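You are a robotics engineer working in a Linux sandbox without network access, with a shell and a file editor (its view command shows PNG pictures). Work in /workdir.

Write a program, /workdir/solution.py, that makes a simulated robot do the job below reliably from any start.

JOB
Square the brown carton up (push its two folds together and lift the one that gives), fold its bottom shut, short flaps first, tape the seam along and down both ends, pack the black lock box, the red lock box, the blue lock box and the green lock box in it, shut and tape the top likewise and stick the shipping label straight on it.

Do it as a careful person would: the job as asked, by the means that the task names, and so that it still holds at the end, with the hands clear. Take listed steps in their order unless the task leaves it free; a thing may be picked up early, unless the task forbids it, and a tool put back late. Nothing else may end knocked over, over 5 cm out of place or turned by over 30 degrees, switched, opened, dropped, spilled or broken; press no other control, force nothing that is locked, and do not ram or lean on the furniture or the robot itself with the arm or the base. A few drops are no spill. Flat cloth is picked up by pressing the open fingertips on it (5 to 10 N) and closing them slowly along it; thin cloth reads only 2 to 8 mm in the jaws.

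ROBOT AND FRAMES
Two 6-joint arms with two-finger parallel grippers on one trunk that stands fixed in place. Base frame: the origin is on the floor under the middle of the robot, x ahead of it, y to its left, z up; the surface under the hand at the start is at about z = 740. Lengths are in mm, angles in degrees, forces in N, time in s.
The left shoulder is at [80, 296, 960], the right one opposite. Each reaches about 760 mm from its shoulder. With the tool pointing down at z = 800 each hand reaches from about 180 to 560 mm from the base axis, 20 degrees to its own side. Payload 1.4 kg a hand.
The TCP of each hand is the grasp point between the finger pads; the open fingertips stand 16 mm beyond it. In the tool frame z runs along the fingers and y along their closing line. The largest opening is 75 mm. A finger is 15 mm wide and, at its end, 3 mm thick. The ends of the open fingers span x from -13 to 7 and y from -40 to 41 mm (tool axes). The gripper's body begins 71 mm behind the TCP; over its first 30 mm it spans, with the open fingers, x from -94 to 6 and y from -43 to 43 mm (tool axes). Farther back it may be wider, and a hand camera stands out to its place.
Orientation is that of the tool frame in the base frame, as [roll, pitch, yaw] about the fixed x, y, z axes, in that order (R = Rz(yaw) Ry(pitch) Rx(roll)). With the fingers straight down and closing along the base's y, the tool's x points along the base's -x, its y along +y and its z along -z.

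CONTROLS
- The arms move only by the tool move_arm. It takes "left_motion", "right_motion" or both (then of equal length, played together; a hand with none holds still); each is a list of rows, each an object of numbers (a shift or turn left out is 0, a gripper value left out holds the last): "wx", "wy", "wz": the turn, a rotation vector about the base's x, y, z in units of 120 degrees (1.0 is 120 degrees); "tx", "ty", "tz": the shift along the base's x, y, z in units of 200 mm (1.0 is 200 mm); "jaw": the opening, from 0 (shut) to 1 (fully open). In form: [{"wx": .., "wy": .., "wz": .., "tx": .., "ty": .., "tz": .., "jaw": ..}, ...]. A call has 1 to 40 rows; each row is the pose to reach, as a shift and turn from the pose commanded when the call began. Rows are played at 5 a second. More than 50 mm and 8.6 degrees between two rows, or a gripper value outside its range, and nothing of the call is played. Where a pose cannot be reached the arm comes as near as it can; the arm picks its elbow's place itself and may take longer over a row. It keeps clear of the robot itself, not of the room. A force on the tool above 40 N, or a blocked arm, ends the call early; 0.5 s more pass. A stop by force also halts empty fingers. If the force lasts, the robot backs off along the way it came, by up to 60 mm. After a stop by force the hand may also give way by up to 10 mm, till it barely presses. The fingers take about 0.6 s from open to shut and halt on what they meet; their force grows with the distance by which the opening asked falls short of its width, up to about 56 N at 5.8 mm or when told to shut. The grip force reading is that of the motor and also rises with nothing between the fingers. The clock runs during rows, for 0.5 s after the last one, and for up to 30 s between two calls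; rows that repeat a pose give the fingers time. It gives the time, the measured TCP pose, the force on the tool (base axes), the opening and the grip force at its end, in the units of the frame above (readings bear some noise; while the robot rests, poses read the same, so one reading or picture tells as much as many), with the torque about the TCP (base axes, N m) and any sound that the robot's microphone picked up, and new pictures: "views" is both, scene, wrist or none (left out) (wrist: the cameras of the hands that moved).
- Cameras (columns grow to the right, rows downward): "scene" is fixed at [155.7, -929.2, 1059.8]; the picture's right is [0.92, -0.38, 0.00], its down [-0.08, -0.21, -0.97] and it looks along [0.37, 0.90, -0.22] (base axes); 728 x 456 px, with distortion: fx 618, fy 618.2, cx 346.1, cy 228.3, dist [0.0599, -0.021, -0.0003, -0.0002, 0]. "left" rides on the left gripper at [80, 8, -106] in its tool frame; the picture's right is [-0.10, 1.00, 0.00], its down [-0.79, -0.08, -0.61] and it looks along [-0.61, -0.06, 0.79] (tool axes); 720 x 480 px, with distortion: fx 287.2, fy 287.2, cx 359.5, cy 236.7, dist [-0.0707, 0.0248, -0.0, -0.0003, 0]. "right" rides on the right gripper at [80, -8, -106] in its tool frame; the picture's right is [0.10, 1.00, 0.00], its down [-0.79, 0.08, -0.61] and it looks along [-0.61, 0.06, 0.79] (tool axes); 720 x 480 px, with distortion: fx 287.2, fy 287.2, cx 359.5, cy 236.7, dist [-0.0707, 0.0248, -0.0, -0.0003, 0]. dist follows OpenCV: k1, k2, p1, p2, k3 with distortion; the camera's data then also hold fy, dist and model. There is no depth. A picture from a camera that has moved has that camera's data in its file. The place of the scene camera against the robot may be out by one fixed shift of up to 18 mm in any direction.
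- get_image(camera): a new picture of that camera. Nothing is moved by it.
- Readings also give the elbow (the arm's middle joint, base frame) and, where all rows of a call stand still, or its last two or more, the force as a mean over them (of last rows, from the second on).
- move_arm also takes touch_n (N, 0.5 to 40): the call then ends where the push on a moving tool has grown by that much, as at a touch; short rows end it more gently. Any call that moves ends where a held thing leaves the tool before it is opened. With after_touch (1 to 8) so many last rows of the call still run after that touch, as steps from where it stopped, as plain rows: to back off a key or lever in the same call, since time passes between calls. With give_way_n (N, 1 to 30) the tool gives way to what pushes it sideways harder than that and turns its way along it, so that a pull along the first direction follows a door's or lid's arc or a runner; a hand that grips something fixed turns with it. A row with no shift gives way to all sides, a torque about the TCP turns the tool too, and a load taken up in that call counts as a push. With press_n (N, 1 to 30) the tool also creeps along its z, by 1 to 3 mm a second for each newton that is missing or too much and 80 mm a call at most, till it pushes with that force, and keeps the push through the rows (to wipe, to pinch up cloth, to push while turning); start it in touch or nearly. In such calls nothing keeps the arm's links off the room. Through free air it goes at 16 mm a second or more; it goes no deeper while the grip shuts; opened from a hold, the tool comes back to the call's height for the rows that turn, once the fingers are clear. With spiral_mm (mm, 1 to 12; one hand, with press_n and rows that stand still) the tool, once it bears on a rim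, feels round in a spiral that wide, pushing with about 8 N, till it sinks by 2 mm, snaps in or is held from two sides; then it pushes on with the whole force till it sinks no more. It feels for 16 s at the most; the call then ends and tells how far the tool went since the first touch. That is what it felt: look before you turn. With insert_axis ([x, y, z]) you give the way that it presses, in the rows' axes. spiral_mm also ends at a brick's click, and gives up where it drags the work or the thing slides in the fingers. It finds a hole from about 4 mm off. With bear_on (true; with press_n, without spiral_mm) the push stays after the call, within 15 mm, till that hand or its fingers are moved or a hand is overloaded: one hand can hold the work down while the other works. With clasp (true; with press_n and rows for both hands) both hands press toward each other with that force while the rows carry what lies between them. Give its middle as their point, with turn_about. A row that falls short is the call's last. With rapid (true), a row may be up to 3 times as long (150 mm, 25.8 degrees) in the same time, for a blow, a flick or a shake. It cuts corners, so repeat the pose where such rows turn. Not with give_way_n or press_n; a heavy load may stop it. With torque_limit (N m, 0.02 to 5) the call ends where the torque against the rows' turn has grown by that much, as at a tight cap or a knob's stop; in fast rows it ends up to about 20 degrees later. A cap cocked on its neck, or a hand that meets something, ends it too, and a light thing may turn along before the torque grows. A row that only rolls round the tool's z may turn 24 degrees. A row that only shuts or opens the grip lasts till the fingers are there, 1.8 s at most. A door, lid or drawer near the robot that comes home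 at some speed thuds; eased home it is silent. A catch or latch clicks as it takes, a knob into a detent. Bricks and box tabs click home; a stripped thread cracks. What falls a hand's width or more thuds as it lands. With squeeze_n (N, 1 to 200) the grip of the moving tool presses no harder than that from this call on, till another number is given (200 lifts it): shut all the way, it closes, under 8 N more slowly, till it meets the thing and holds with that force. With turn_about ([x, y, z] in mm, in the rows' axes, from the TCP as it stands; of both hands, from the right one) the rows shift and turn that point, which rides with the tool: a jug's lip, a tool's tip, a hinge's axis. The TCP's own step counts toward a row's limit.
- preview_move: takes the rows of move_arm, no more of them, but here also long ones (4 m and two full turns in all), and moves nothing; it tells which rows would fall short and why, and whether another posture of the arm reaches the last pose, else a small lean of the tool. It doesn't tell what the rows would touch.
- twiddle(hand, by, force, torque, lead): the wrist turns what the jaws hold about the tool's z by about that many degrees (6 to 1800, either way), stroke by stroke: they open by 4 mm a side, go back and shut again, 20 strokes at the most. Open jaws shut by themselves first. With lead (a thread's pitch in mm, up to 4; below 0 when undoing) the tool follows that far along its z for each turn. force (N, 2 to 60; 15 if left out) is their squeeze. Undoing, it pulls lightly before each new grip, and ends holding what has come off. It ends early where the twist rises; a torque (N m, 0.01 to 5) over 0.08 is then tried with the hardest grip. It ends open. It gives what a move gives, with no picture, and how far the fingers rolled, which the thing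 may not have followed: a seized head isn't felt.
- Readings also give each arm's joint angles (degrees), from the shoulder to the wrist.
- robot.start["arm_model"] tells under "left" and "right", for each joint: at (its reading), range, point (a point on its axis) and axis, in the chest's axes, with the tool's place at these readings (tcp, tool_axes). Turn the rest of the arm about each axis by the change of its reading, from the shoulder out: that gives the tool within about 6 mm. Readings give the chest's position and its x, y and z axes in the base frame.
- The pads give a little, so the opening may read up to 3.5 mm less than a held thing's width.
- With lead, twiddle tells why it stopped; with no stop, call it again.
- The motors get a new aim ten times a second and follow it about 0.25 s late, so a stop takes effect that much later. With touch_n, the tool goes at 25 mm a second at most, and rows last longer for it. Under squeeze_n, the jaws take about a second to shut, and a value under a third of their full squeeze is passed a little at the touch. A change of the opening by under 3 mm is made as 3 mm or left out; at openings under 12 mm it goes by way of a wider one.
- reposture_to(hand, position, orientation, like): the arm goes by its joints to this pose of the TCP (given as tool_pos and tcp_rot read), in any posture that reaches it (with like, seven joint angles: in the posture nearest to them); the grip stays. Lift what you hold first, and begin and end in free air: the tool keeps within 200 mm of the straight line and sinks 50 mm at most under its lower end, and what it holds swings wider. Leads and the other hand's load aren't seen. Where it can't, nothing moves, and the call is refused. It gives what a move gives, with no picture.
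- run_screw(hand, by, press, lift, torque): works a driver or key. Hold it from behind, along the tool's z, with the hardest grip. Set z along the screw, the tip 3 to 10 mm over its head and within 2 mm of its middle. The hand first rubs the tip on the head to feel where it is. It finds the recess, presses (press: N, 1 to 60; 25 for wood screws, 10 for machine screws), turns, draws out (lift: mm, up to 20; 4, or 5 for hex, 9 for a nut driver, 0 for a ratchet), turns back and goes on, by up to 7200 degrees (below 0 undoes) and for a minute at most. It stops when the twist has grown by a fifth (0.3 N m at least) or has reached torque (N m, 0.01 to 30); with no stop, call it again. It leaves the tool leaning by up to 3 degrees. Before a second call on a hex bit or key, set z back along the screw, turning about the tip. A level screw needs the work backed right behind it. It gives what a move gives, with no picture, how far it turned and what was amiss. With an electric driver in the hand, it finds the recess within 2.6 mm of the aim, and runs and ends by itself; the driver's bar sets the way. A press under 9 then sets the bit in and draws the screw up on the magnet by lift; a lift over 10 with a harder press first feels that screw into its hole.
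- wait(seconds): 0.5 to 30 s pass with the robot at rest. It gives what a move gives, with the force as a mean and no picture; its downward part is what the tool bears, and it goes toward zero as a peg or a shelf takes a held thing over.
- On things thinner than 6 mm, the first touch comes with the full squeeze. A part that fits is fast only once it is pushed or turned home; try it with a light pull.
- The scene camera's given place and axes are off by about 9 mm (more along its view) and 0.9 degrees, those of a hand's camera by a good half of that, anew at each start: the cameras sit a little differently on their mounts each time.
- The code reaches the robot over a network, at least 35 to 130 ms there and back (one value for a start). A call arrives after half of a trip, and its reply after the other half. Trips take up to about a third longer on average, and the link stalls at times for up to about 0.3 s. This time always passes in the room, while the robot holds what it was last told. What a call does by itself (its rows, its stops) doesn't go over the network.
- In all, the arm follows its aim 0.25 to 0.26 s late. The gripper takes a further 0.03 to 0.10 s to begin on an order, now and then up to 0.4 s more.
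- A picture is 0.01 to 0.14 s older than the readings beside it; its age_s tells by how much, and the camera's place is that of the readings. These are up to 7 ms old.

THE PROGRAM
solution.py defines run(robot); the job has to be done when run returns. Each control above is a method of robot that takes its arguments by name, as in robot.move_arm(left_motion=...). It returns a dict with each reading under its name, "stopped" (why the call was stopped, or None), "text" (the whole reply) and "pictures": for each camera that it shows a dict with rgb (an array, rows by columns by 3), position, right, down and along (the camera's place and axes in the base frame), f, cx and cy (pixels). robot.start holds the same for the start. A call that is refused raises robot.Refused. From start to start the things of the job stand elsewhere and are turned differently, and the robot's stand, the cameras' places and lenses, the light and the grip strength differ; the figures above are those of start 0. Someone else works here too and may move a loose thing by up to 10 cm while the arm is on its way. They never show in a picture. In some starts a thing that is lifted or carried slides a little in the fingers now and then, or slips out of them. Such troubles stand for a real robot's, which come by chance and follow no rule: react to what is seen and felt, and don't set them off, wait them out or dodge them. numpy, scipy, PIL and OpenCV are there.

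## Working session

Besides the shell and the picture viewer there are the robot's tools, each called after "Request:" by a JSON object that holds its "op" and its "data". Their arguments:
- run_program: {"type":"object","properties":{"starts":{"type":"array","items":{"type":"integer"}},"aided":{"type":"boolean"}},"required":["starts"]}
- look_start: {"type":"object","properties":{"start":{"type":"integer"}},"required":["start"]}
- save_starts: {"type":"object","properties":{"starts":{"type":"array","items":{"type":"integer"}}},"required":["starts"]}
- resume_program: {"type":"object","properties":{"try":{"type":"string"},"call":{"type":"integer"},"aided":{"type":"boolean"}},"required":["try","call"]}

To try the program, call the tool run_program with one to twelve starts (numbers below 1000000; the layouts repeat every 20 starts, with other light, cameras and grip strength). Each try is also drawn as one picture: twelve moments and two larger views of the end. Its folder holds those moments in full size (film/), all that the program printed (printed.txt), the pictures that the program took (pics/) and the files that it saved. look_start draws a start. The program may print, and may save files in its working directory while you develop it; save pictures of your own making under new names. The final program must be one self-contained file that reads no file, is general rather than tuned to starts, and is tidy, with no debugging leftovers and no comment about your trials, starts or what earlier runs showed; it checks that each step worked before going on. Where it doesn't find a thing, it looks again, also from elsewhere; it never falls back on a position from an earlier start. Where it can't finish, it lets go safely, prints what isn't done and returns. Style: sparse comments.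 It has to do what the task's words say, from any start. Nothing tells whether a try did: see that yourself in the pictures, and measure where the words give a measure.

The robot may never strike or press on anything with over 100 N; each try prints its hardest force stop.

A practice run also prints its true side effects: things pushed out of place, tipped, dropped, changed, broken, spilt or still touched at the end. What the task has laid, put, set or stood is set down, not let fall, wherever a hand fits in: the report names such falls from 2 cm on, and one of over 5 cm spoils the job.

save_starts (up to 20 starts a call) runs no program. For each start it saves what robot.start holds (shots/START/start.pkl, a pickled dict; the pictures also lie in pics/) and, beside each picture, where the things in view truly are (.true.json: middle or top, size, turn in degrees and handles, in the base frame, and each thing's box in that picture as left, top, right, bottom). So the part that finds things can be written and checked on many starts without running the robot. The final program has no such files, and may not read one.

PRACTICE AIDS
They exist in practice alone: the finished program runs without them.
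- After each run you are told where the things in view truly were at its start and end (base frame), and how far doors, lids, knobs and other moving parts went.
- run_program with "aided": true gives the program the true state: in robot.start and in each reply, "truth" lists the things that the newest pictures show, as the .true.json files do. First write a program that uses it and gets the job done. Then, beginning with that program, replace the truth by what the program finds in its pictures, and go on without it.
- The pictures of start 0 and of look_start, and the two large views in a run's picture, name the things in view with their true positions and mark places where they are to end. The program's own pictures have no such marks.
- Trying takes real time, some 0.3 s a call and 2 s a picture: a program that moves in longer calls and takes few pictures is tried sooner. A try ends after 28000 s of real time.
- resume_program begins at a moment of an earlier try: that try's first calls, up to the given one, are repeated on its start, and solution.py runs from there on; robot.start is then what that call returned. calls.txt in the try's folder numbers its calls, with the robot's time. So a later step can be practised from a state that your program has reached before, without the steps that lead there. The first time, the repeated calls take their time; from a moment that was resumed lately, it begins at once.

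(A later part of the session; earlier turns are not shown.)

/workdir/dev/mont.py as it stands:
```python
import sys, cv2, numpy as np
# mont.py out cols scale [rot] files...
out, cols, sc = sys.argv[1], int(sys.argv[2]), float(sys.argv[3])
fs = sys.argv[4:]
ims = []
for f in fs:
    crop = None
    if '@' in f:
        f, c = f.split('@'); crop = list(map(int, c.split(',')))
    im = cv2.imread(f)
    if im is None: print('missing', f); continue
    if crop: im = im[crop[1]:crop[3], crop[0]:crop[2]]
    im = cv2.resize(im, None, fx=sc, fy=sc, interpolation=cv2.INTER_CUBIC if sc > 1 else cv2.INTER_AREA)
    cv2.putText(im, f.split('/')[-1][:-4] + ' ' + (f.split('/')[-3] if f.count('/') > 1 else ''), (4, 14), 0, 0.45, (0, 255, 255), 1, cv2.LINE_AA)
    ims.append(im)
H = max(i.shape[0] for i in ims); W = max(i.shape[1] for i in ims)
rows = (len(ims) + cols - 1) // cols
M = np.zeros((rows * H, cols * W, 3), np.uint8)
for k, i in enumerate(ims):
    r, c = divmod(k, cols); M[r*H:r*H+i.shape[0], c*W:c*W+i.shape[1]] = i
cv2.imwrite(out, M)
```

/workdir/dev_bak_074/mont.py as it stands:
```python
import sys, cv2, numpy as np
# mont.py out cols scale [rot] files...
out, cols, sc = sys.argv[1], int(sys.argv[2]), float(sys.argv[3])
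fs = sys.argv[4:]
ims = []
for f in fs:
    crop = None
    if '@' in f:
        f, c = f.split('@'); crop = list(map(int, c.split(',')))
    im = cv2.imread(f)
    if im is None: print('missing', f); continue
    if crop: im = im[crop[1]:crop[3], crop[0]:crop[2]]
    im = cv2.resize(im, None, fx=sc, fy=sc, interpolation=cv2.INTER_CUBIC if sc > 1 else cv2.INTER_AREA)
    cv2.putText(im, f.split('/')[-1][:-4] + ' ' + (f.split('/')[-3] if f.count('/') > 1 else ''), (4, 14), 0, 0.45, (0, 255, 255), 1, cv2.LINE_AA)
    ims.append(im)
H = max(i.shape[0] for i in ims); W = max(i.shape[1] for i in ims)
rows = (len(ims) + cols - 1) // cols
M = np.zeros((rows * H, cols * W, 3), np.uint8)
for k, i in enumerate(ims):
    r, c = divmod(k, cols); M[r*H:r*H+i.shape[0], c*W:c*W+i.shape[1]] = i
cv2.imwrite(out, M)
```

```bash
cd /workdir; cat dev/job.py
```

```text
FLAT_OUTLINE = [-122, -261, 0], [122, 110, 36]
TIP_CORNERS = np.array([[x, y, 16.] for x in (-7, 6.5) for y in (-3, 3)])


class Job(Boxes):
    def on_wall(self, angle, x, R):
        """The fingertips under the fold that rises, in the flat carton's frame."""
        angle = np.asarray(angle, float)
        c, s = np.cos(np.radians(angle)), np.sin(np.radians(angle))
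        r, out = np.interp(angle, [0, 45, 90, 110], [154.5, 149, 142, 138]), np.interp(angle, [0, 6, 45, 90], [1, 6, 7, 6])
        p = np.stack([0 * c, -109.5 - r * c - out * s, 4 + r * s - out * c], -1)
        return tip_at(p + x * X, turn(X, np.interp(angle, [20, 90], [0, 10])) @ R)

    def plan_square(self, C):
        """A way for the left fingertips in between the layers and a place for the right ones, in the carton's frame."""
        tilt, side, roll, y = combinations([35, 40, 45], np.arange(-50, 31, 10), [90, -90], [10, 40, 70])
        way = np.array([[-136, 0, 80], [-136, 0, 0], [-113, 0, 0], [-109, 0, 3]]) + y[:, None, None] * Y
        pins = tip_at(way, facing(0, tilt, side, roll)[:, None])
        with self.left.supposing(push=-12 * Z, width=0):
            q = self.left.joints(C @ pins[:, 1])
            borne = np.flatnonzero((self.on_table(apply(C, way[:, -1])) > 8) & (self.left.off_platform(fk('left', q + self.left.ahead(q))) > 0))
        bonus = 4 * (roll > 0) - tilt / 10 - np.abs(side + 15) / 8 - np.abs(y - 40) / 30
        left = self.ranked('left', C @ pins[borne], ('carton', 'table'), 0, bonus[borne], count=40)
        tilt, side, yaw, x = combinations([-10, 0, 10, 20, 30, 40], [3, 10], [-30, -15, 0, 15, 30], [-30, -15, 0, 15, 30])
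        R = facing(yaw, tilt, side)
        arcs = self.on_wall([0, 0, 10, 30, 60, 90, 115, 135], x[:, None, None], R[:, None])
        arcs[:, :2, :3, 3] += [[0, -6, 90], [0, -6, 0]]
        right = self.ranked('right', C @ arcs, ('carton', 'table'), 0, -np.abs(yaw) / 6 - np.abs(tilt - 10) / 12 - np.abs(x + 15) / 20, count=40)
        score, i, j = self.pair({'left': C @ pins[borne][:, [0] + [3] * 7], 'right': C @ arcs}, {'left': left, 'right': right})
        print('square', placing(C), round(score), i is not None and (pins[borne[i], 0, :3, 2].round(2).tolist(), y[borne[i]]), len(borne), len(left), len(right))  # dev
        return (pins[borne[i]], x[j], R[j]) if score > 18 and self.plan_stand(carton_pose(*placing(C) - [6, 0, 0]))[0] > -3 else None

    def flat_place(self):
        """A place to which the flat carton can be drawn and where, with few boxes moved, there is room to square it up."""
        C, blocks, fixed = self.flat, self.blocks, ('carton', 'platform', *COLOURS)
        moves = np.transpose(combinations(np.arange(-100, 221, 20), np.arange(-100, 181, 20), np.arange(-60, 61, 10)))
        goals, lagging = (pose(apply(C, -75 * Y) + moves * [1, 1, 0], turn(Z, moves[:, 2] * share) @ C[:3, :3]) @ pose(75 * Y) for share in (1, .3))
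        room, off = self.room_for(goals, *FLAT_OUTLINE, fixed), np.array([placing(G) for G in goals]) - FLAT_PLACE
        crowd = sum(self.box_gap(inv(goals) @ B, [block(pose(), *FLAT_OUTLINE)]) < 20 for B in self.boxes.values())
        cost = norm(moves * [1, 1, 2], axis=1) / 2 + norm(off * [1, .7, 2.5], axis=1) + 5 * np.maximum(np.abs(off[:, 2]) - 12, 0) + 40 * crowd
        cost += 2 * np.maximum(448 - C[0, 3] - moves[:, 0], 0) + 30 * (moves[:, :2] == 0).all(1)  # it may not turn with the fingers
        usable = np.flatnonzero((room > 8) & (goals[:, 0, 3] > 448) & (self.on_table(apply(goals, [-122, 40, 0])) > 20))
        least, t = min(self.room_for(C, *FLAT_OUTLINE, fixed) - 2, 8), np.linspace(0, 1, 8)
        free = (goals[i] for i in usable[np.argsort((cost - 3 * np.minimum(room, 25))[usable])[:400]]
                if self.room_for(np.r_[blend(C, goals[i], t), blend(C, lagging[i], t)], *FLAT_OUTLINE, fixed).min() > least)
        self.blocks = {name: b for name, b in blocks.items() if name not in COLOURS}
        G = next((G for G, attempt in zip(free, range(10)) if self.plan_square(G) and self.plan_square(shifted(G, -12 * X))), None)
        self.blocks = blocks
        return G

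    def slide_flat(self):
        """Moves the boxes that are in the way, then the flat carton to a better place."""
        G = self.flat_place()
        if G is None:
            raise Failed('no room to square the carton up')
        way = [block(F, [-135, -275, 0], [130, 120, 36]) for F in blend(self.flat, G, [.3, .65, 1])]
        for colour in sorted(COLOURS, key=lambda c: self.box_gap(self.boxes[c], way)):
            if self.box_gap(self.boxes[colour], way) < 5 or not self.plan_square(G):
                self.move_box(colour, self.free_places(colour, [*way, block(G, [-190, -270, 0], [140, 150, 36])]))
        self.find_flat()
        if not near(self.flat, G, 8, 4):
            self.drag_flat(G)
            self.put_flat(G)
            self.find_flat()

    def drag_flat(self, G):
        spots = np.transpose(combinations([-25, 0, 25], [-110, -75, -40], [8]))
        self.park(*HANDS)
        plan = self.plan_drag('carton', self.flat, G, spots, [0], 70)
        if plan is None:
            raise Failed('the flat carton is out of reach')
        h, way = plan[1:3]
        self.travel(**{h: way[0]}, jaw={h: 70})
        self.drag(h, way)

    def skim(self, h, T, force, height):
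        """Feels for the table at T, then holds the fingertips this far above it. Gives by how much the table seems higher than it is."""
        self.go(**{h: shifted(T, [[0, 0, 40], [0, 0, 5]])}, speed=55)
        self.go(**{h: T}, rows=4, push={h: -force * Z})
        table = np.clip(self.arms[h].tip[2] - TABLE, -2, 5)
        self.go(**{h: shifted(T, (table + height + 4) * Z)}, rows=3, push={h: 0 * Z})
        self.go(**{h: shifted(T, (table + height) * Z)}, hold=1)
        print('skim', h, round(table, 1), self.arms[h].tip[2] - TABLE)  # dev
        return table

    def pin_down(self, pin, height):
        """The left fingertips slide in over the lower layer and press. Gives how high they then rest."""
        table = self.skim('left', pin[1], 12, height)
        self.go(left=shifted(pin[2], (table + height) * Z), speed=25)
        self.go(left=shifted(pin[3], table * Z), rows=4, push={'left': -12 * Z})
        print('pin', height, round(table, 1), round(self.left.tip[2] - TABLE - table, 1), apply(inv(self.flat), self.left.tip))  # dev
        return self.left.tip[2] - TABLE - table

    def lift_fold(self, at, toward):
        """Presses the right fingertips against the far fold and lifts it by friction; harder where it slips off."""
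        start = shifted(at(0)[0], -6 * self.flat[:3, 1] - 3 * Z)
        for force in (5, 6.5, 8):
            edge = shifted(at(0), (self.skim('right', start, 6, 1.5) - 1.5) * Z)
            push = force * unit((toward - start[:3, 3]) * [1, 1, 0])
            self.go(left=self.left.goal, right=edge, speed=10, push={'right': push, 'left': -12 * Z - push / 2})
            self.go(right=at(6), speed=35, push={'right': push + 1.5 * Z})
            self.go(right=at(12, 20, 30), speed=35)
            self.state('lift', force, self.right.exerted() @ self.flat[:3, :3], self.right.lag @ self.flat[:3, :3])  # dev
            if self.ajar or self.right.exerted() @ unit(push) > .4 * force:
                return True
            self.go(right=shifted(start, 70 * Z), push={'right': 0 * Z})
        return False

    def opened(self, shear):
        """The values of the carton's shape when it is opened this far where it lay."""
        return [*placing(self.flat @ pose(WIDE / 2 * np.sin(np.radians(shear)) * Y)), shear, *OPEN]

    def seen_shear(self, guesses):
        """How far the walls in the last pictures are past the upright; None where they are not up, or have slid away."""
        views, shape = self.seen(), carton_shape(True, FLAP)
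        p, share, length = max((shape.fit(views, self.opened(s)) for s in guesses), key=merit)
        print('walls', p[:4], round(share, 2), round(length), self.wall_angle(), apart(place(p), place(self.opened(p[3]))))  # dev
        return p[3] if share > .55 and length > 600 and near(place(p), place(self.opened(p[3])), 22, 7) else None

    def raise_walls(self, at):
        """Takes the lifted fold over the upright until the walls stay square, or lets it down where they do not follow."""
        across = self.flat[:3, 1]
        self.go(left=self.left.goal, right=at(40, 50, 60), speed=60, hold=2, push={'right': across}, views='wrist')
        if self.seen_shear(range(-52, -11, 8)) is None and not self.doubt:
            return self.go(right=np.r_[at(45, 30, 15), shifted(at(15), -20 * across)], speed=70, push={'right': 0 * Z})
        for hold in (55, 90, 120):
            self.go(right=at(*np.linspace(60, 138, 8)[1:]), speed=110, hold=hold, push={'right': -Z})
            self.go(left=self.left.goal, right=at(*np.linspace(138, 60, 8)[1:]), speed=70, hold=2, push={'right': 0 * Z}, views='wrist')
            shear = self.seen_shear(range(-28, 45, 8))
            if shear is None or shear > -2:
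                break

    def find_walls(self):
        """Finds the carton after a try at opening it, with its walls up or sunk back."""
        self.put_flat(self.flat, WIDE)
        views = self.watch(apply(self.flat, [0, -20, 60]), far=380., swing=15. * self.doubt)
        fits = (carton_shape(True, FLAP).spot(views, self.opened(shear), (.75 - .03 * self.doubt, 900)) for shear in (0, -18, -36))
        p = next((p for p in fits if p is not None and p[3] > -50), None)
        self.find_flat(views) if p is None else self.put_fitted(p, True, FLAP)

    def square(self):
        """Holds the lower layer down and lifts the fold that gives; once more where the walls sink back."""
        height = 4.5
        if self.doubt:
            self.find_walls()
        for attempt in range(14):
            flat = self.carton is None
            if not flat:
                self.flat = place(self.carton_place) @ pose(-WIDE / 2 * np.sin(np.radians(self.shear)) * Y)
                print('shear', self.shear)  # dev
                if self.shear > -4 - attempt / 2:
                    return
            plan, find = self.plan_square(self.flat), self.find_flat if flat else self.find_carton
            if plan is None and not flat:
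                return
            if plan is None or flat and abs(placing(self.flat)[2]) > 21 + 4 * attempt + 15 * self.doubt:
                self.slide_flat()
                continue
            pin, x, R = plan
            self.make_room([block(self.flat, [-130, -115, 0], [155, 115, 36])])
            if not self.arrive({'left': self.flat @ pin[0], 'right': self.flat @ shifted(self.on_wall(0, x, R), [0, -6, 90])}, find, jaw={h: 0 for h in HANDS}):
                continue
            pin, at = self.flat @ pin, lambda *angles: self.flat @ self.on_wall(angles, x, R)
            rise = self.pin_down(pin, height)
            if 1.3 < rise < 5.2 and self.lift_fold(at, pin[3, :3, 3]):
                self.raise_walls(at)
                find = self.find_walls
            self.go(left=shifted(pin[3], -70 * pin[3, :3, 2]), right=self.above('right', 40), push={'left': 0 * Z})
            height += .9 * (rise < 1.3) - .8 * (rise > 5.2)
            find()
        raise Failed('the carton cannot be squared up')

    def on_flap(self, side, angles, along, R, r=62.):
        """Tool poses with the shut fingertips on the outside of a flap."""
        F = self.carton @ flap_pose(side, np.asarray(angles, float))
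        return tip_at(apply(F, np.stack(np.broadcast_arrays(6., along, r), -1)), R, [-1.5, 0, 12])

    def plan_stand(self, K, below=FLAP, sag=4.):
        """How good a hold there is, the carton's way from lying to standing at the work place, the hand for it and that hand's way."""
        goal, t = carton_pose(*placing(self.work), TALL / 2 + below), np.linspace(0, 1, 9)[1:]
        start = bearing(K[:3, 1]) - 90
        y, swing, roll, off = combinations([-50, -25, 0, 25, 50], [-55, -45, -30, -15, 0, 15, 30, 45, 55], [90, -90], [0, -10, -20])
        path = pose(blend(K, goal, t)[:, :3, 3], turn(Z, start + np.interp(t, [.2, 1], [0, wrap(bearing(goal[:3, 0]) - start, 180)])) @ turn(Y, 90 * t - 90))
        path = shifted(path, (TABLE + np.interp(t, [.3, .6], [0, 15]) - apply(path[:, None], outline(below))[..., 2].min(-1))[:, None] * Z)
        end = pose(goal[:3, 3], path[-1:, :3, :3])
        grips = pose(y[:, None] * Y + 54 * Z, turn(X, swing) @ DOWN @ turn(Z, roll))
        first = K @ pose(flap_pose(0, 0)[:3, 3]) @ pose(54 * Z, turn(-Y, off)) @ pose(-54 * Z) @ grips
        carried = np.r_[path, end, end] @ flap_pose(0, np.r_[np.interp(t, [0, .4], [-12, -sag]), -sag, 0]) @ grips[:, None]
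        ways = np.concatenate([(first @ pose(-55 * Z))[:, None], first[:, None], carried, carried[:, -1:] @ pose(-45 * Z)], 1)
        flaps = [b for name, b in carton_blocks(K, (0, 0, 0, 0), below).items() if 'flap' in name]
        rests, found = {h: self.aside(h)[None] for h in HANDS}, []
        for h in HANDS:
            free = np.flatnonzero(np.min([block_gap(*self.arms[h].balls(first, 30), *b) for b in flaps], 0) > 2)
            bonus = (off / 4 - np.abs(y) / 20 - np.abs(swing) / 20)[free]
            found += [(score, h, free[i]) for score, i in self.ranked(h, ways[free], ('carton', *COLOURS), 20, bonus, count=80)
                      if self.arm_gap(**{**rests, h: ways[free[i]]}, widths=(36, 36)).min() > -2]
        score, h, i = max(found, default=(-99, None, 0))
        self.info = round(score, 1), y[i], swing[i], roll[i], off[i]  # dev
        return score, path, h, ways[i]

    def lying_places(self, below):
        """Places at which the carton can lie before it is stood up, best first."""
        places = [self.work @ pose(x * X) for x in (36, 56, 76)]
        return sorted(places, key=lambda F: -min(self.plan_stand(carton_pose(*placing(F)), below)[0], 6))

    def stand_up(self):
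        """Takes the lying carton by its upper long flap, lets it swing under the hand and stands it at the work place."""
        score, path, h, way = self.plan_stand(self.carton, self.below)
        if score < (5 if self.doubt else -3):
            better = self.lying_places(self.below)[0]
            if not near(place(self.carton_place), better, 12, 5) and self.shift_carton(better):
                return
            if score < -3:
                raise Failed('no hold to stand the carton up by')
        print('stand', h, self.info)  # dev
        self.make_room([block(K, *outline(self.below)[[0, -1]]) for K in path])
        self.park(self.other(h).hand)
        if not self.arrive({h: way[0]}, self.find_carton, jaw={h: 36}):
            return
        self.go(**{h: way[1]}, speed=60)
        self.stay(h, jaw={h: 0}, hold=4, squeeze_n=25)
        if 1 < self.arms[h].width < 6:
            self.put_carton(carton_pose(*placing(self.work), TALL / 2 + self.below), below=self.below)
            self.go(**{h: way[2:-3]}, speed=100, spin=30, hold=3)
            self.go(**{h: way[-3]}, speed=30)
            self.go(**{h: way[-2]}, spin=20, hold=2)
            self.state(self.arms[h].width)  # dev
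            if self.arms[h].width < 1:
                raise Failed('the carton has left the fingers')
        self.stay(h, jaw={h: 36}, hold=3)
        self.go(**{h: self.arms[h].goal @ pose(-45 * Z)}, speed=80)
        self.find_carton()

    def clasp(self, path, legs, goal, below, force=11.):
        """Takes the carton's end walls between two fingertips at the first of these frames and carries it through the others. False where out of reach."""
        azimuth, tilt, roll = combinations(np.arange(-60, 61, 15), np.arange(30, 80, 7), np.arange(0, 360, 15))
        ways, ranks, points = {}, {}, {}
        for h, s in SIDE.items():
            R = facing(azimuth - 90 * s, tilt, 0, roll)
            depth = s * R[:, 1] @ TIP_CORNERS.T
            points[h], depth = TIP_CORNERS[depth.argmin(1)], np.sort(depth, 1)
            holds = tip_at(s * LONG / 2 * Y, R, points[h])
            aside = shifted(holds, 25 * s * Y)
            ways[h] = np.concatenate([path @ holds[:, None], path[[0, -1]] @ aside[:, None]], 1)
            body = hand_balls(h, 0)
            off = s * apply(holds[:, None], body[:, :3])[..., 1] - body[:, 3] - LONG / 2
            free = np.flatnonzero((off > .1 * (16 - body[:, 2]) - 4).all(1))
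            bonus = 6 * np.minimum(depth[:, 1] - depth[:, 0], 1.5) - np.abs(azimuth) / 20 - np.maximum(tilt - 58, 0)
            ranks[h] = [(score, free[i]) for score, i in self.ranked(h, ways[h][free], ('carton', *self.packed), 0, bonus[free], count=40)]
        score, *chosen = self.pair(ways, ranks)
        if chosen[0] is None:
            return False
        print('lay', score, [(azimuth[i], tilt[i], roll[i]) for i in chosen], [r[0] for r in ranks.values()])  # dev
        at = lambda k: {h: ways[h][i, k] for h, i in zip(HANDS, chosen)}
        inward = lambda k, n: {h: -n * s * path[k, :3, 1] for h, s in SIDE.items()}
        if not self.arrive(at(-2), self.find_carton, jaw={h: 0 for h in HANDS}):
            return True
        for h, i in zip(HANDS, chosen):
            self.arms[h].point = points[h][i]
        self.go(**at(0), speed=25)
        for leg, hold in (([0], 1), *legs):
            self.go(**at(leg), speed=28, spin=12, rows=8, push=inward(leg[-1], force), hold=hold)
            self.state(self.count, self.left.lag, self.right.lag)  # dev
            if abs(norm(self.left.tip - self.right.tip) - LONG) > 18:
                raise Failed('the carton has left the fingertips')
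        self.go(**at(len(path) - 1), rows=6, push=inward(-1, 0))
        self.go(**at(-1), speed=50)
        self.left.point = self.right.point = TIP
        self.put_carton(goal, OPEN if below != self.below else self.flaps.values(), below)
        self.find_carton()
        return True

    def shift_carton(self, F):
        """Slides the carton over the table to a place, between both hands or, where they do not reach, with a push toward it."""
        height = max(self.carton[2, 3], TABLE + 70)
        start = place(self.carton_place)
        moved = lambda G, K=self.carton: G @ inv(start) @ K
        self.make_room([self.zone, block(moved(F), *outline(self.below)[[0, -1]])])
        if self.clasp(shifted(blend(start, F, [0, .5, 1]), (height - TABLE) * Z), [([1, 2], 2)], moved(F), self.below):
            return True
        half, top = np.array([WIDE, LONG, 0]) / 2, self.below + TALL + FLAP * (not self.shut)
        body = np.transpose(combinations(np.linspace(-58, 58, 6), np.linspace(-93, 93, 9), np.linspace(18, top - 16, 8), [21]))
        touches = np.array([[*(heading(a) + s * heading(a + 90)) * half + max(self.below + 15, 50) * Z, *heading(a)] for a in SIDES for s in (-.75, 0, .75)])
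        worth = lambda G: -np.dot(apart(G, F), [.3, 1.2])
        plan = not self.lying and self.plan_nudge('carton', start, 0 * Z, body, touches, [25, 45, 70], worth, worth(start) + 3)
        if plan:
            self.park(*HANDS)
            self.slide(plan, lambda G: self.put_carton(moved(G), self.flaps.values(), self.below), self.find_carton)
        return bool(plan)

    def lay_down(self, pivot=-40.):
        """Lifts the standing carton off its middle, so that it swings over, and lays it down with its open end near."""
        self.make_room([self.zone])
        for F in self.lying_places(2):
            goal = carton_pose(*placing(F))
            path = blend(self.carton @ pose(pivot * X), goal @ pose(-pivot * X, turn(Y, 90)), [0, .3, .4, 1, 1])
            path[1:-1, 2, 3] = TABLE + np.array([156, 178, 134])
            if self.clasp(path, [([1, 2], 8), ([3, 4], 0)], goal, 2):
                return
        if not self.shift_carton(self.work):
            raise Failed('no hold to turn the carton by')

    def set_up(self):
        """Brings the carton to stand at the work place, with the end that is to be worked on up."""
        for attempt in range(8):
            if self.lying:
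                self.stand_up()
            elif self.taped and self.below == FLAP:
                self.lay_down()
            elif near(place(self.carton_place), self.work, 45, 10) or not self.shift_carton(self.work):
                return
        raise Failed('the carton does not stand in its place')
```

```bash
cd /workdir; ls runs/109_start351/pics | grep png | tail -80 | tr '\n' ' '; echo; ls runs/109_start360/pics | grep png | tr '\n' ' '; echo; head -c 600 runs/109_start360/calls.txt; cat dev/main.py
```

```text
354_right.png 356_left.png 356_right.png 357_left.png 357_right.png 358_left.png 358_right.png 359_left.png 359_right.png 360_left.png 360_right.png 361_right.png 362_left.png 362_right.png 369_left.png 369_right.png 372_right.png 373_left.png 373_right.png 374_left.png 374_right.png 375_left.png 375_right.png 376_left.png 376_right.png 377_left.png 377_right.png 378_right.png 380_left.png 380_right.png 386_left.png 386_right.png 389_right.png 390_left.png 390_right.png 391_left.png 391_right.png 392_left.png 392_right.png 393_left.png 393_right.png 395_left.png 395_right.png 396_right.png 397_left.png 397_right.png 403_left.png 403_right.png 406_right.png 407_left.png 407_right.png 409_left.png 409_right.png 410_left.png 410_right.png 411_left.png 411_right.png 412_left.png 412_right.png 413_right.png 414_left.png 414_right.png 420_left.png 420_right.png 424_right.png 425_left.png 425_right.png 426_left.png 426_right.png 427_left.png 427_right.png 428_left.png 428_right.png 429_left.png 429_right.png 430_right.png 431_left.png 431_right.png 437_left.png 437_right.png 
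000_left.png 000_right.png 000_scene.png 001_left.png 001_right.png 002_left.png 002_right.png 003_left.png 003_right.png 005_left.png 005_right.png 006_left.png 006_right.png 007_left.png 007_right.png 009_left.png 009_right.png 010_left.png 010_right.png 012_left.png 012_right.png 013_left.png 013_right.png 014_left.png 014_right.png 016_left.png 016_right.png 017_left.png 017_right.png 019_left.png 019_right.png 020_left.png 020_right.png 022_right.png 026_left.png 029_left.png 032_left.png 036_left.png 037_left.png 042_left.png 044_left.png 044_right.png 055_left.png 055_right.png 057_left.png 057_right.png 073_left.png 073_right.png 077_left.png 077_right.png 083_left.png 083_right.png 085_left.png 085_right.png 088_left.png 097_left.png 097_right.png 099_right.png 101_right.png 109_right.png 110_left.png 110_right.png 111_left.png 111_right.png 125_left.png 125_right.png 126_left.png 126_right.png 135_left.png 135_right.png 138_left.png 138_right.png 142_left.png 146_left.png 146_right.png 150_left.png 154_left.png 154_right.png 158_right.png 162_left.png 162_right.png 163_left.png 163_right.png 172_left.png 172_right.png 175_left.png 175_right.png 178_left.png 183_left.png 183_right.png 186_left.png 191_left.png 191_right.png 194_left.png 199_left.png 199_right.png 202_left.png 207_left.png 207_right.png 210_left.png 214_left.png 214_right.png 218_left.png 222_left.png 222_right.png 226_left.png 230_left.png 230_right.png 233_left.png 238_left.png 238_right.png 244_left.png 244_right.png 246_left.png 246_right.png 250_left.png 254_left.png 254_right.png 257_left.png 262_left.png 262_right.png 265_left.png 269_left.png 269_right.png 273_left.png 277_left.png 277_right.png 280_left.png 284_left.png 284_right.png 288_left.png 292_left.png 292_right.png 295_left.png 300_left.png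 300_right.png 303_left.png 307_left.png 307_right.png 314_left.png 314_right.png 316_right.png 318_right.png 325_right.png 326_left.png 326_right.png 329_left.png 334_left.png 334_right.png 337_left.png 341_left.png 341_right.png 345_left.png 349_left.png 349_right.png 352_left.png 356_left.png 356_right.png 360_left.png 364_left.png 364_right.png 367_left.png 371_left.png 371_right.png 375_left.png 379_left.png 379_right.png 382_left.png 386_left.png 386_right.png 392_left.png 392_right.png 
1 2.4 s move_arm
2 4.8 s move_arm
3 8.4 s move_arm
4 10.4 s move_arm
5 13.1 s move_arm
6 17.3 s move_arm
7 21.5 s move_arm
8 25.3 s move_arm
9 26.9 s move_arm
10 29.1 s move_arm
11 32.5 s move_arm
12 35.1 s move_arm
13 37.8 s move_arm
14 42.0 s move_arm
15 46.2 s move_arm
16 73.0 s move_arm
17 78.7 s move_arm
18 82.2 s move_arm
19 85.5 s move_arm
20 89.2 s move_arm
21 92.6 s move_arm
22 96.5 s move_arm
23 98.3 s move_arm
24 101.3 s move_arm
25 103.0 s move_arm
26 107.2 s move_arm
27 109.2 s move_arm
28 110.1 s move_arm
29 111.9 s move_arm
30 113.5 s move_arm
31 118.8 s move_arm
32 122.5 s move

class Packer(LabelJob):
    def back_off(self, h):
        arm, height = self.arms[h], 70
        if arm.load is None:
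            arm.point = TIP
            if arm.gripping:
                self.stay(h, jaw={h: arm.width + 24}, hold=2)
        if self.carton is not None and (np.abs(apply(inv(self.carton), arm.tip)[:2]) < [WIDE / 2, LONG / 2]).all():
            height = max(height, self.carton[2, 3] + TALL / 2 + FLAP + 30 - arm.tip[2])
        for goal in (lambda: self.above(h, 15) @ pose(-15 * Z), lambda: self.above(h, height)):
            with suppress(Failed):
                self.go(**{h: goal()}, speed=60)

    def recover(self):
        """Takes the force off, backs both hands away, sets down what they hold and finds what may have moved."""
        thing, lost = self.carrying, False
        h = 'left' if self.left.load else 'right'
        self.stay(*HANDS, push={h: 0 * Z for h in HANDS}, hold=3)
        if thing not in (None, 'label') and self.arms[h].width < 15:
            F = place(placing(self.arms[h].now @ inv(self.grip)))
            self.put_gun(F @ ON_EDGE[0]) if thing == 'gun' else self.put_box(thing, F)
            self.release(h, 0)
            lost = True
        for hand in HANDS:
            self.back_off(hand)
        if self.carton is not None:
            with suppress(Failed):
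                self.inspect_carton()
        if thing == 'gun':
            self.find_gun() if lost else self.lay_gun(self.gun)
        elif thing in COLOURS:
            self.seek_box(thing) if lost else self.set_box(h, self.boxes[thing])
        self.park(*HANDS)

    def seal(self, end):
        """Folds the upper end shut and tapes it; anew where the tape broke."""
        for attempt in range(4):
            if self.taped == end:
                self.ready_gun()
                self.find_carton()
                self.set_up()
                self.fold()
                self.fetch_gun()
                self.tape()
                self.lay_gun(self.gun)
        self.find_carton()
        print('sealed', self.taped, self.shut)  # dev
        if not self.shut:
            self.taped = end
            raise Failed('the tape does not hold')
        if self.taped == end:
            self.taped += 1
            print(f'Not done: one whole strip of tape over the {("bottom", "top")[end]}')

    def turn_over(self):
        self.ready_gun()
        self.set_up()

    def steps(self):
        return (('looking the table over', self.survey), ('making room', self.choose_work_place), ('squaring the carton up', self.square),
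                ('standing it on end', self.set_up), ('folding and taping the bottom', partial(self.seal, 0)), ('turning it over', self.turn_over),
                ('packing the boxes', self.pack), ('folding and taping the top', partial(self.seal, 1)), ('labelling', self.put_label_on),
                ('putting the tape gun back', self.return_gun), ('clearing the hands', lambda: self.park(*HANDS)))

    def work_through(self):
        steps, trouble = self.steps(), (Failed, self.robot.Refused)
        for k, (name, step) in enumerate(steps):
            if not self.first <= k < self.last: continue  # dev
            for self.doubt in range(5):
                try:
                    print('STEP', k, name, self.count, self.reply['time'], round(time.process_time()))  # dev
                    step()
                    break
                except trouble as reason:
                    print(f'Trouble with {name}: {reason}')
                    print('TROUBLE at', self.count)  # dev
                for retry in range(2):
                    with suppress(*trouble):
                        self.recover()
                        break
                    print('RECOVERY failed', self.count)  # dev
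            else:
                with suppress(*trouble):
                    if self.carrying == 'label':
                        self.put_label_back()
                    self.park(*HANDS)
                return print('Not done: ' + ', '.join(name for name, step in steps[k:]))
        print('DONE', self.count, self.reply['time'])  # dev
```

```bash
cd /workdir; P=runs/109_start351/pics; python3 dev/mont.py v/m.png 3 0.62 $P/352_right.png $P/354_right.png $P/356_right.png $P/357_right.png $P/358_right.png $P/359_right.png $P/360_right.png $P/361_right.png $P/362_right.png $P/356_left.png $P/357_left.png $P/358_left.png 2>&1 | tail -2; ls $P | grep png | grep -E '^3[45]' | tr '\n' ' '
```

```text
[ WARN:0@0.016] global loadsave.cpp:275 findDecoder imread_('runs/109_start351/pics/352_right.png'): can't open/read file: check file path/integrity
missing runs/109_start351/pics/352_right.png
344_right.png 348_left.png 348_right.png 349_right.png 351_right.png 354_right.png 356_left.png 356_right.png 357_left.png 357_right.png 358_left.png 358_right.png 359_left.png 359_right.png 
```

View /workdir/v/m.png

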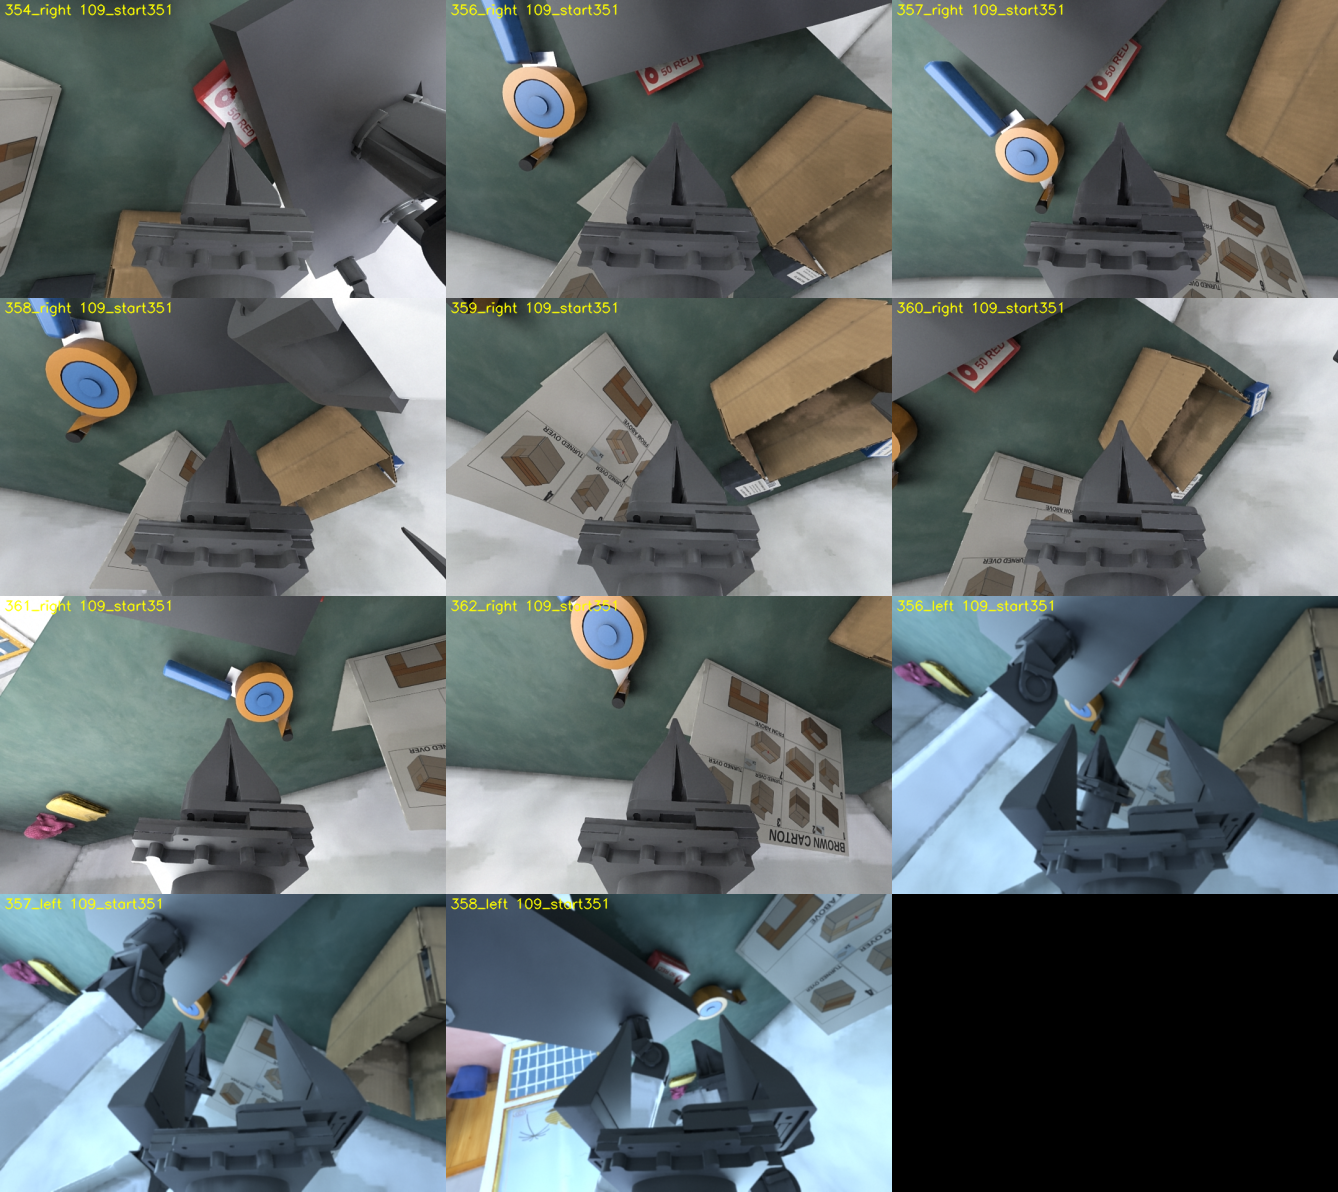

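```bash
cd /workdir; P=runs/109_start351/pics; ls $P | grep png | grep -E '^3[1-4]' | tr '\n' ' '; F=$(ls $P/3[2-5]*_right.png | awk -F/ '{n=substr($NF,1,3)+0; if (n>=322 && n<=354) print $0}'); python3 dev/mont.py v/m.png 4 0.5 $F; cat dev/boxes.py
```

```text
312_left.png 320_left.png 320_right.png 322_left.png 326_left.png 327_left.png 331_left.png 333_right.png 336_right.png 337_right.png 344_right.png 348_left.png 348_right.png 349_right.png 

BOX_MASS, FLAT_PLACE = .2, np.array([465., -90, 0])
BOX_BALLS = np.array([[x, y, 18, 18] for x in (-30, 0, 30) for y in (-10, 10)] +
                     [[x, y, z, 5] for x in (-43, 0, 43) for y in (-23.5, 23.5) for z in (5, 31)])
BOX_TOUCHES = np.array([[*heading(a) * BOX / 2 + s * heading(a + 90) * [33, 9, 0] + 18 * Z, *heading(a)] for a in SIDES for s in (-1, 0, 1)])


def box_grip(lean, offset, way_round=0, depth=17):
    """The tool in a box's frame, its fingers on the long sides."""
    lean, offset, way_round, depth = np.broadcast_arrays(lean, offset, way_round, depth)
    return pose(R=turn(Z, way_round)) @ tip_at(np.stack([offset, 0 * offset, BOX[2] - depth], -1), turn(-Y, lean) @ axes(-Z, x=X))


LEAN, OFFSET, WAY_ROUND, ASKEW = combinations(np.arange(-60, 61, 10), [-20, 0, 20], [0, 180], np.arange(-24, 25, 8))
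BOX_GRIPS = box_grip(LEAN, OFFSET, WAY_ROUND, 20)


def over(T):
    """Short ways down to these tool poses."""
    return np.stack([shifted(T @ pose(-35 * Z), 25 * Z), shifted(T, 24 * Z), T], -3)


def askew(side):
    return pose(18 * Z, turn(X, side)) @ pose(-18 * Z)


class Boxes(Seeing):
    """Finds room on the table and moves the lock boxes."""

    def room_for(self, F, lo, hi, skip):
        """How far a footprint at the places F stays from the other things."""
        P = apply(F[..., None, :, :], ring(rectangle(lo[0], hi[0], lo[1], hi[1], 12), 10))
        return np.min([block_gap(P, 0, *b) for name, b in self.blocks.items() if not name.startswith(('table', *skip))], 0)

    def besides(self, thing):
        return [b for name, b in self.blocks.items() if not name.startswith(('table', thing, *self.packed))]

    def box_gap(self, B, blocks):
        P = apply(B[..., None, :, :], BOX_BALLS[:, :3])
        return np.min([block_gap(P, BOX_BALLS[:, 3], *b) for b in blocks], 0)

    def choose_work_place(self):
        """Where the carton is to stand, and what has to stay free for it."""
        x, y, yaw = combinations([410, 425, 440], np.arange(-165, -84, 10), [WORK_YAW])
        F = pose(np.c_[x, y, 0 * x + TABLE], turn(Z, yaw))
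        skip = ('carton', 'platform', *COLOURS)
        room = np.minimum(self.room_for(F, [-90, -120], [155, 120], skip), 50) + np.minimum(self.room_for(F, [-30, -200], [30, 0], (*skip, 'gun')), 50)
        edge = self.on_table(apply(F[:, None], rectangle(-90, 90, -115, 115))).min(1)
        self.work = F[np.argmax(room + np.minimum(edge, 20) * 3 - np.hypot(x - 425, y + 135) / 3)]
        self.zone = block(self.work, [-95, -125, 0], [155, 125, 36])
        print('work', placing(self.work), room.max(), edge.max())  # dev
        self.make_room([self.zone], [block(place(FLAT_PLACE), [-190, -275, 0], [135, 125, 36])])

    def make_room(self, blocks, spare=()):
        for colour in sorted(set(COLOURS) - set(self.packed), key=lambda c: self.box_gap(self.boxes[c], blocks)):
            if self.box_gap(self.boxes[colour], blocks) < 5:
                self.move_box(colour, self.free_places(colour, [*blocks, *spare]))

    def free_places(self, colour, avoid=(), grip=None):
        """Places for a box on the table, best first; with a grip, those at which the right hand can take it so."""
        x, y, yaw = combinations(np.arange(235, 690, 25), np.arange(-385, 400, 25), np.arange(0, 360 if grip is not None else 180, 20))
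        B = pose(np.c_[x, y, 0 * x + TABLE], turn(Z, yaw))
        room = self.box_gap(B, [self.zone, *avoid, *self.besides(colour)])
        sides = self.box_gap(B[:, None] @ pose([[0, 30, 0], [0, -30, 0]]), self.besides(colour)).min(1)
        usable = (room > 18) & (sides > 0) & (self.on_table(B[:, :3, 3]) > 60)
        B, bonus = B[usable], np.minimum(room, 50)[usable] / 10
        if grip is None:
            handy = [np.abs(norm(B[:, :2, 3] - [60, 300 * SIDE[h]], axis=1) - 380) / 40 + np.abs(B[:, 1, 3] - 150) / 60 - bonus for h in HANDS]
            return B[np.transpose([np.argsort(cost)[:160:4] for cost in handy]).ravel()]
        return B[[i for score, i in self.right_holds(colour, B, B @ grip, bonus + np.minimum(B[:, 1, 3], 0) / 25)[:120:2]]]

    def lifts(self, h, colour, B, T, bonus, most=15, count=200):
        """Ranks tool poses for taking or leaving a box at B. The box stays clear of the label's free end, and the hand of the platform."""
        ways, arm = over(T), self.arms[h]
        free = np.flatnonzero((arm.room(T) > 2) & (self.box_gap(ways @ (inv(T) @ B)[:, None], [self.blocks['label']]).min(1) > 5))
        free = free[arm.off_platform(ways[free]).min(1) > 9]
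        return [(score, free[i]) for score, i in self.ranked(h, ways[free], (colour, 'table'), 75, bonus[free], False, most, count)]

    def right_holds(self, *args):
        """The same for the right hand while the left arm stands aside."""
        with self.left.supposing(q=self.left.joints(self.aside('left'))):
            return self.lifts('right', *args)

    def hold_box(self, h, grip):
        self.grip = grip
        self.arms[h].hold(grip, BOX_BALLS, 18 * Z, BOX_MASS)

    def take_box(self, h, colour, grip, side=0):
        """False where the box is no longer where it was, or is missed."""
        arm, above = self.arms[h], over(self.boxes[colour] @ askew(side) @ grip)[0]
        if not self.arrive({h: above}, lambda views: self.find_box(colour, views), jaw={h: 75}):
            return False
        B, share, length = BOX_TOP.carried([v for v in self.seen() if v.hand == h], self.boxes[colour], [8, 8, 5, .1, .1, 3], np.zeros((1, 6)))
        print('   close', (B - self.boxes[colour])[:3, 3], round(share, 2), round(length))  # dev
        way = over((B if share > .8 and length > 200 else self.boxes[colour]) @ askew(side) @ grip)
        if arm.room(way).min() < 1:
            return False
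        self.go(**{h: way[1:]}, speed=60, hold=1)
        if norm(arm.lag) < 12:
            self.stay(h, jaw={h: 0}, hold=4, squeeze_n=20)
        if not 51 < arm.width < 59 + abs(side) / 2.5:
            self.stay(h, jaw={h: 75}, hold=2)
            self.go(**{h: way[1::-1]}, speed=70)
            return False
        del self.blocks[colour]
        self.carrying = colour
        self.hold_box(h, grip)
        self.go(**{h: way[1::-1]}, speed=70, hold=1, views='wrist')
        self.check_box(h)
        return True

    def check_box(self, h):
        """Looks how the box sits in the fingers."""
        arm = self.arms[h]
        if arm.width < 45:
            raise Failed(f'the {self.carrying} box has left the fingers')
        B, slips = arm.now @ inv(self.grip), [[x, 0, z, 0, 0, 0] for x in (0, -8, 8) for z in (0, -6)]
        seen, share, length = BOX_TOP.carried(self.seen(False), B, [10, 1.5, 5, 1.5, 6, 1.5], slips)
        print('   in hand', self.carrying, (inv(B) @ seen)[:3, 3], rotvec((inv(B) @ seen)[:3, :3]), round(share, 2), round(length))  # dev
        if share > .8 and length > 100:
            along = B @ pose(apply(inv(B) @ seen, 36 * Z) * X)
            self.hold_box(h, inv(along if near(along @ pose(36 * Z), seen @ pose(36 * Z), 5, 6) else seen) @ arm.now)
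        self.show_box(h, self.carrying)  # dev

    def holds(self, h, colour, B, count=200):
        """The grips by which a hand can take a box that lies at B, best first."""
        ease = -np.abs(ASKEW) - np.abs(LEAN) / 15 - np.abs(OFFSET) / 10
        return self.lifts(h, colour, B, B @ askew(ASKEW) @ BOX_GRIPS, ease, 8, count)

    def plan_move(self, colour, places):
        options = []
        for h in HANDS:
            found = self.holds(h, colour, self.boxes[colour])
            if not found or not len(places):
                continue
            score, i = np.array(found[:40]).T
            k, j = combinations(np.arange(len(i)), np.arange(2 * len(places)))
            i, goals = i.astype(int)[k], places[j // 2] @ pose(R=turn(Z, 180. * (j % 2)))
            options += [(s, h, BOX_GRIPS[i[n]], ASKEW[i[n]], goals[n])
                        for s, n in self.lifts(h, colour, goals, goals @ BOX_GRIPS[i], score[k] - j / 24, count=20)[:1]]
        return max(options, key=lambda o: o[0], default=None)

    def plan_nudge(self, name, F, middle, balls, touches, lengths, worth, least):
        """The push or pull with shut fingers, at one of the touches (point, way out), that leaves the thing at F at the place of most worth."""
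        P, middle, points, options = apply(F, balls[:, :3]), apply(F, middle), apply(F, touches[:, :3]), []
        gyration, top = .66 * np.sqrt(((points - middle)[:, :2] ** 2).sum(1).mean()), (P[:, 2] + balls[:, 3]).max() - 6
        azimuth, tilt, roll = combinations(np.arange(-120, 121, 20), np.arange(-20, 61, 10), [0, 90, -90])
        R = facing(azimuth, tilt, 0, roll)
        for k, length in zip(*combinations(np.arange(len(points)), lengths)):
            out = heading(bearing(F[:3, :3] @ touches[k, 3:]))
            lever = np.cross(out, points[k] - middle)[2] / gyration
            slide = length / 4 / (1 + lever ** 2)
            step = pose(middle - slide * out, turn(Z, np.degrees(slide * lever / gyration))) @ pose(-middle)
            moves = np.array([np.linalg.matrix_power(step, n) for n in (0, 0, 1, 2, 3, 4, 4, 4)])
            moved = apply(moves[:, None], P)
            gaps = np.min([block_gap(moved, balls[:, 3], *b) for b in self.besides(name)], 0)
            value = worth(moves[-1] @ F) if gaps.min() > min(gaps[0], 5) - 1 and self.on_table(apply(moves[-1], middle)) > 60 else least
            overhang = (top - points[k, 2]) * np.maximum(R[:, :, 2] @ out / -R[:, 2, 2], 0)
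            tips = points[k] + (overhang[:, None] + [20, 20, 10, 10, 10, 10, 24, 24])[..., None] * out + np.outer([50, 0, 0, 0, 0, 0, 0, 50], Z)
            for h in HANDS if value > least else ():
                ways = tip_at(apply(moves, tips), R[:, None])
                i = np.flatnonzero(self.arms[h].room(ways[:, [0, 1, 6]]).min(1) > 2)
                i = i[ball_gap(*self.arms[h].balls(ways[i][:, [0, 1, 6]], 0), moved[[0, 1, 6]], balls[:, 3]).min(1) > 2]
                options += [(value + score, h, ways[i[j]], moves[-1] @ F)
                            for score, j in self.ranked(h, ways[i], (name,), 0, -(np.abs(tilt) / 10 + overhang / 5)[i], False, 8, 1)[:1]]
        print('nudge', name, placing(F), len(options), [(o[0], o[1], placing(o[3])) for o in sorted(options, key=lambda o: -o[0])[:1]])  # dev
        return (self.nudge, *max(options, key=lambda o: o[0])[1:]) if options else None

    def nudge(self, h, way):
        self.go(**{h: way[1]}, speed=60)
        self.go(**{h: way[2:6]}, speed=30, push={h: unit(way[5, :3, 3] - way[4, :3, 3])}, hold=1)
        self.go(**{h: way[6:]}, speed=60, push={h: 0 * Z})

    def plan_drag(self, name, F, G, spots, sides, jaw):
        """The hand and the way for fingertips that press on a thing, at one of these spots, and draw it from F to G."""
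        azimuth, tilt, side, k = combinations(np.arange(-120, 121, 20), np.arange(-20, 61, 10), sides, np.arange(len(spots)))
        holds = inv(F) @ tip_at(apply(F, spots[k]), facing(azimuth, tilt, side))
        ways = shifted(blend(F, G, [0, 0, .5, 1, 1]) @ holds[:, None], np.outer([50, 0, 0, 0, 50], Z))
        ease = -np.hypot(tilt, side) / 5 - norm(spots - spots.mean(0), axis=1)[k] / 15
        found = [(score, h, i) for h in HANDS for score, i in self.ranked(h, ways, (name, 'table'), jaw, ease, False, 8, 20)]
        score, h, i = max(found, default=(0, None, 0))
        print('drag', name, placing(F), placing(G), h, round(score, 1), azimuth[i], tilt[i], side[i], spots[k[i]])  # dev
        return (self.drag, h, ways[i], G) if found else None

    def drag(self, h, way):
        along = unit(way[3, :3, 3] - way[1, :3, 3] + 1e-6)
        self.go(**{h: shifted(way[1], 3 * Z)}, speed=60)
        self.go(**{h: way[1]}, rows=4, push={h: -8 * Z})
        self.stay(h, push={h: 2 * along - 8 * Z})
        self.go(**{h: way[2:4]}, speed=40, spin=15, hold=1)
        for pull in (3.5, 5, 6.5, 8):
            if 4 < self.arms[h].lag @ along < 45:
                self.go(**{h: way[3]}, rows=3, push={h: pull * along - 8 * Z}, hold=1)
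        self.stay(h, push={h: 0 * Z})
        self.go(**{h: way[4]})

    def slide(self, plan, put, find):
        """Nudges or drags a thing with shut fingers, if it still is where it was."""
        stroke, h, way, goal = plan
        self.stay(h, jaw={h: 0}, hold=3)
        if self.arrive({h: way[0]}, find):
            stroke(h, way)
            put(goal)
            find()

    def freeing_plans(self, colour):
        """A plan to push a box, then one to draw it, to where the fingers can take it."""
        B, spots = self.boxes[colour], np.array([[x, 0, 36] for x in (-20, 0, 20)])
        worth = lambda G: max([score for h in HANDS for score, i in self.holds(h, colour, G, 1)], default=-99)
        yield self.plan_nudge(colour, B, 18 * Z, BOX_BALLS, BOX_TOUCHES, [25, 50], worth, -99)
        moves = np.array([far * heading(a) for far in (40, 70, 100) for a in range(0, 360, 30)])
        paths = shifted(B, moves[:, None] * np.linspace(0, 1, 9)[:, None])
        gaps = self.box_gap(paths, self.besides(colour))
        free = paths[(gaps.min(1) > min(gaps[0, 0], 5) - 1) & (self.on_table(paths[:, -1, :3, 3]) > 60), -1]
        values = np.array([worth(G) - apart(B, G)[0] / 15 for G in free])
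        plans = (self.plan_drag(colour, B, free[i], spots, np.arange(-30, 31, 15), 0) for i in np.argsort(-values)[:8] if values[i] > -99)
        yield next(filter(None, plans), None)

    def free_box(self, colour):
        """Slides a box that the fingers cannot take as it lies. False where it does not move."""
        B = self.boxes[colour]
        for plan in filter(None, self.freeing_plans(colour)):
            self.slide(plan, partial(self.put_box, colour), partial(self.find_box, colour))
            if not near(B, self.boxes[colour], 6, 4):
                return True
            self.park(*HANDS)
        return False

    def move_box(self, colour, places):
        """Sets a box down at one of these places, the earlier the better. False where it cannot be done."""
        for attempt in range(5):
            self.park(*HANDS)
            plan = self.plan_move(colour, places)
            if plan is None:
                if not (len(places) and self.free_box(colour)):
                    break
                continue
            score, h, grip, side, goal = plan
            print('move', colour, h, score, side, placing(goal))  # dev
            if self.take_box(h, colour, grip, side):
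                self.set_box(h, goal)
                return True
        return False

    def set_box(self, h, goal):
        colour = self.carrying
        self.travel(**{h: over(goal @ self.grip)[0]}, views='wrist')
        self.check_box(h)
        way = over(goal @ self.grip)
        self.go(**{h: way[1:]}, speed=50, hold=1)
        self.put_box(colour, goal)
        self.release(h, 75)
        self.go(**{h: way[1::-1]}, speed=80, hold=1, views='wrist')
        self.find_box(colour, self.seen())
```

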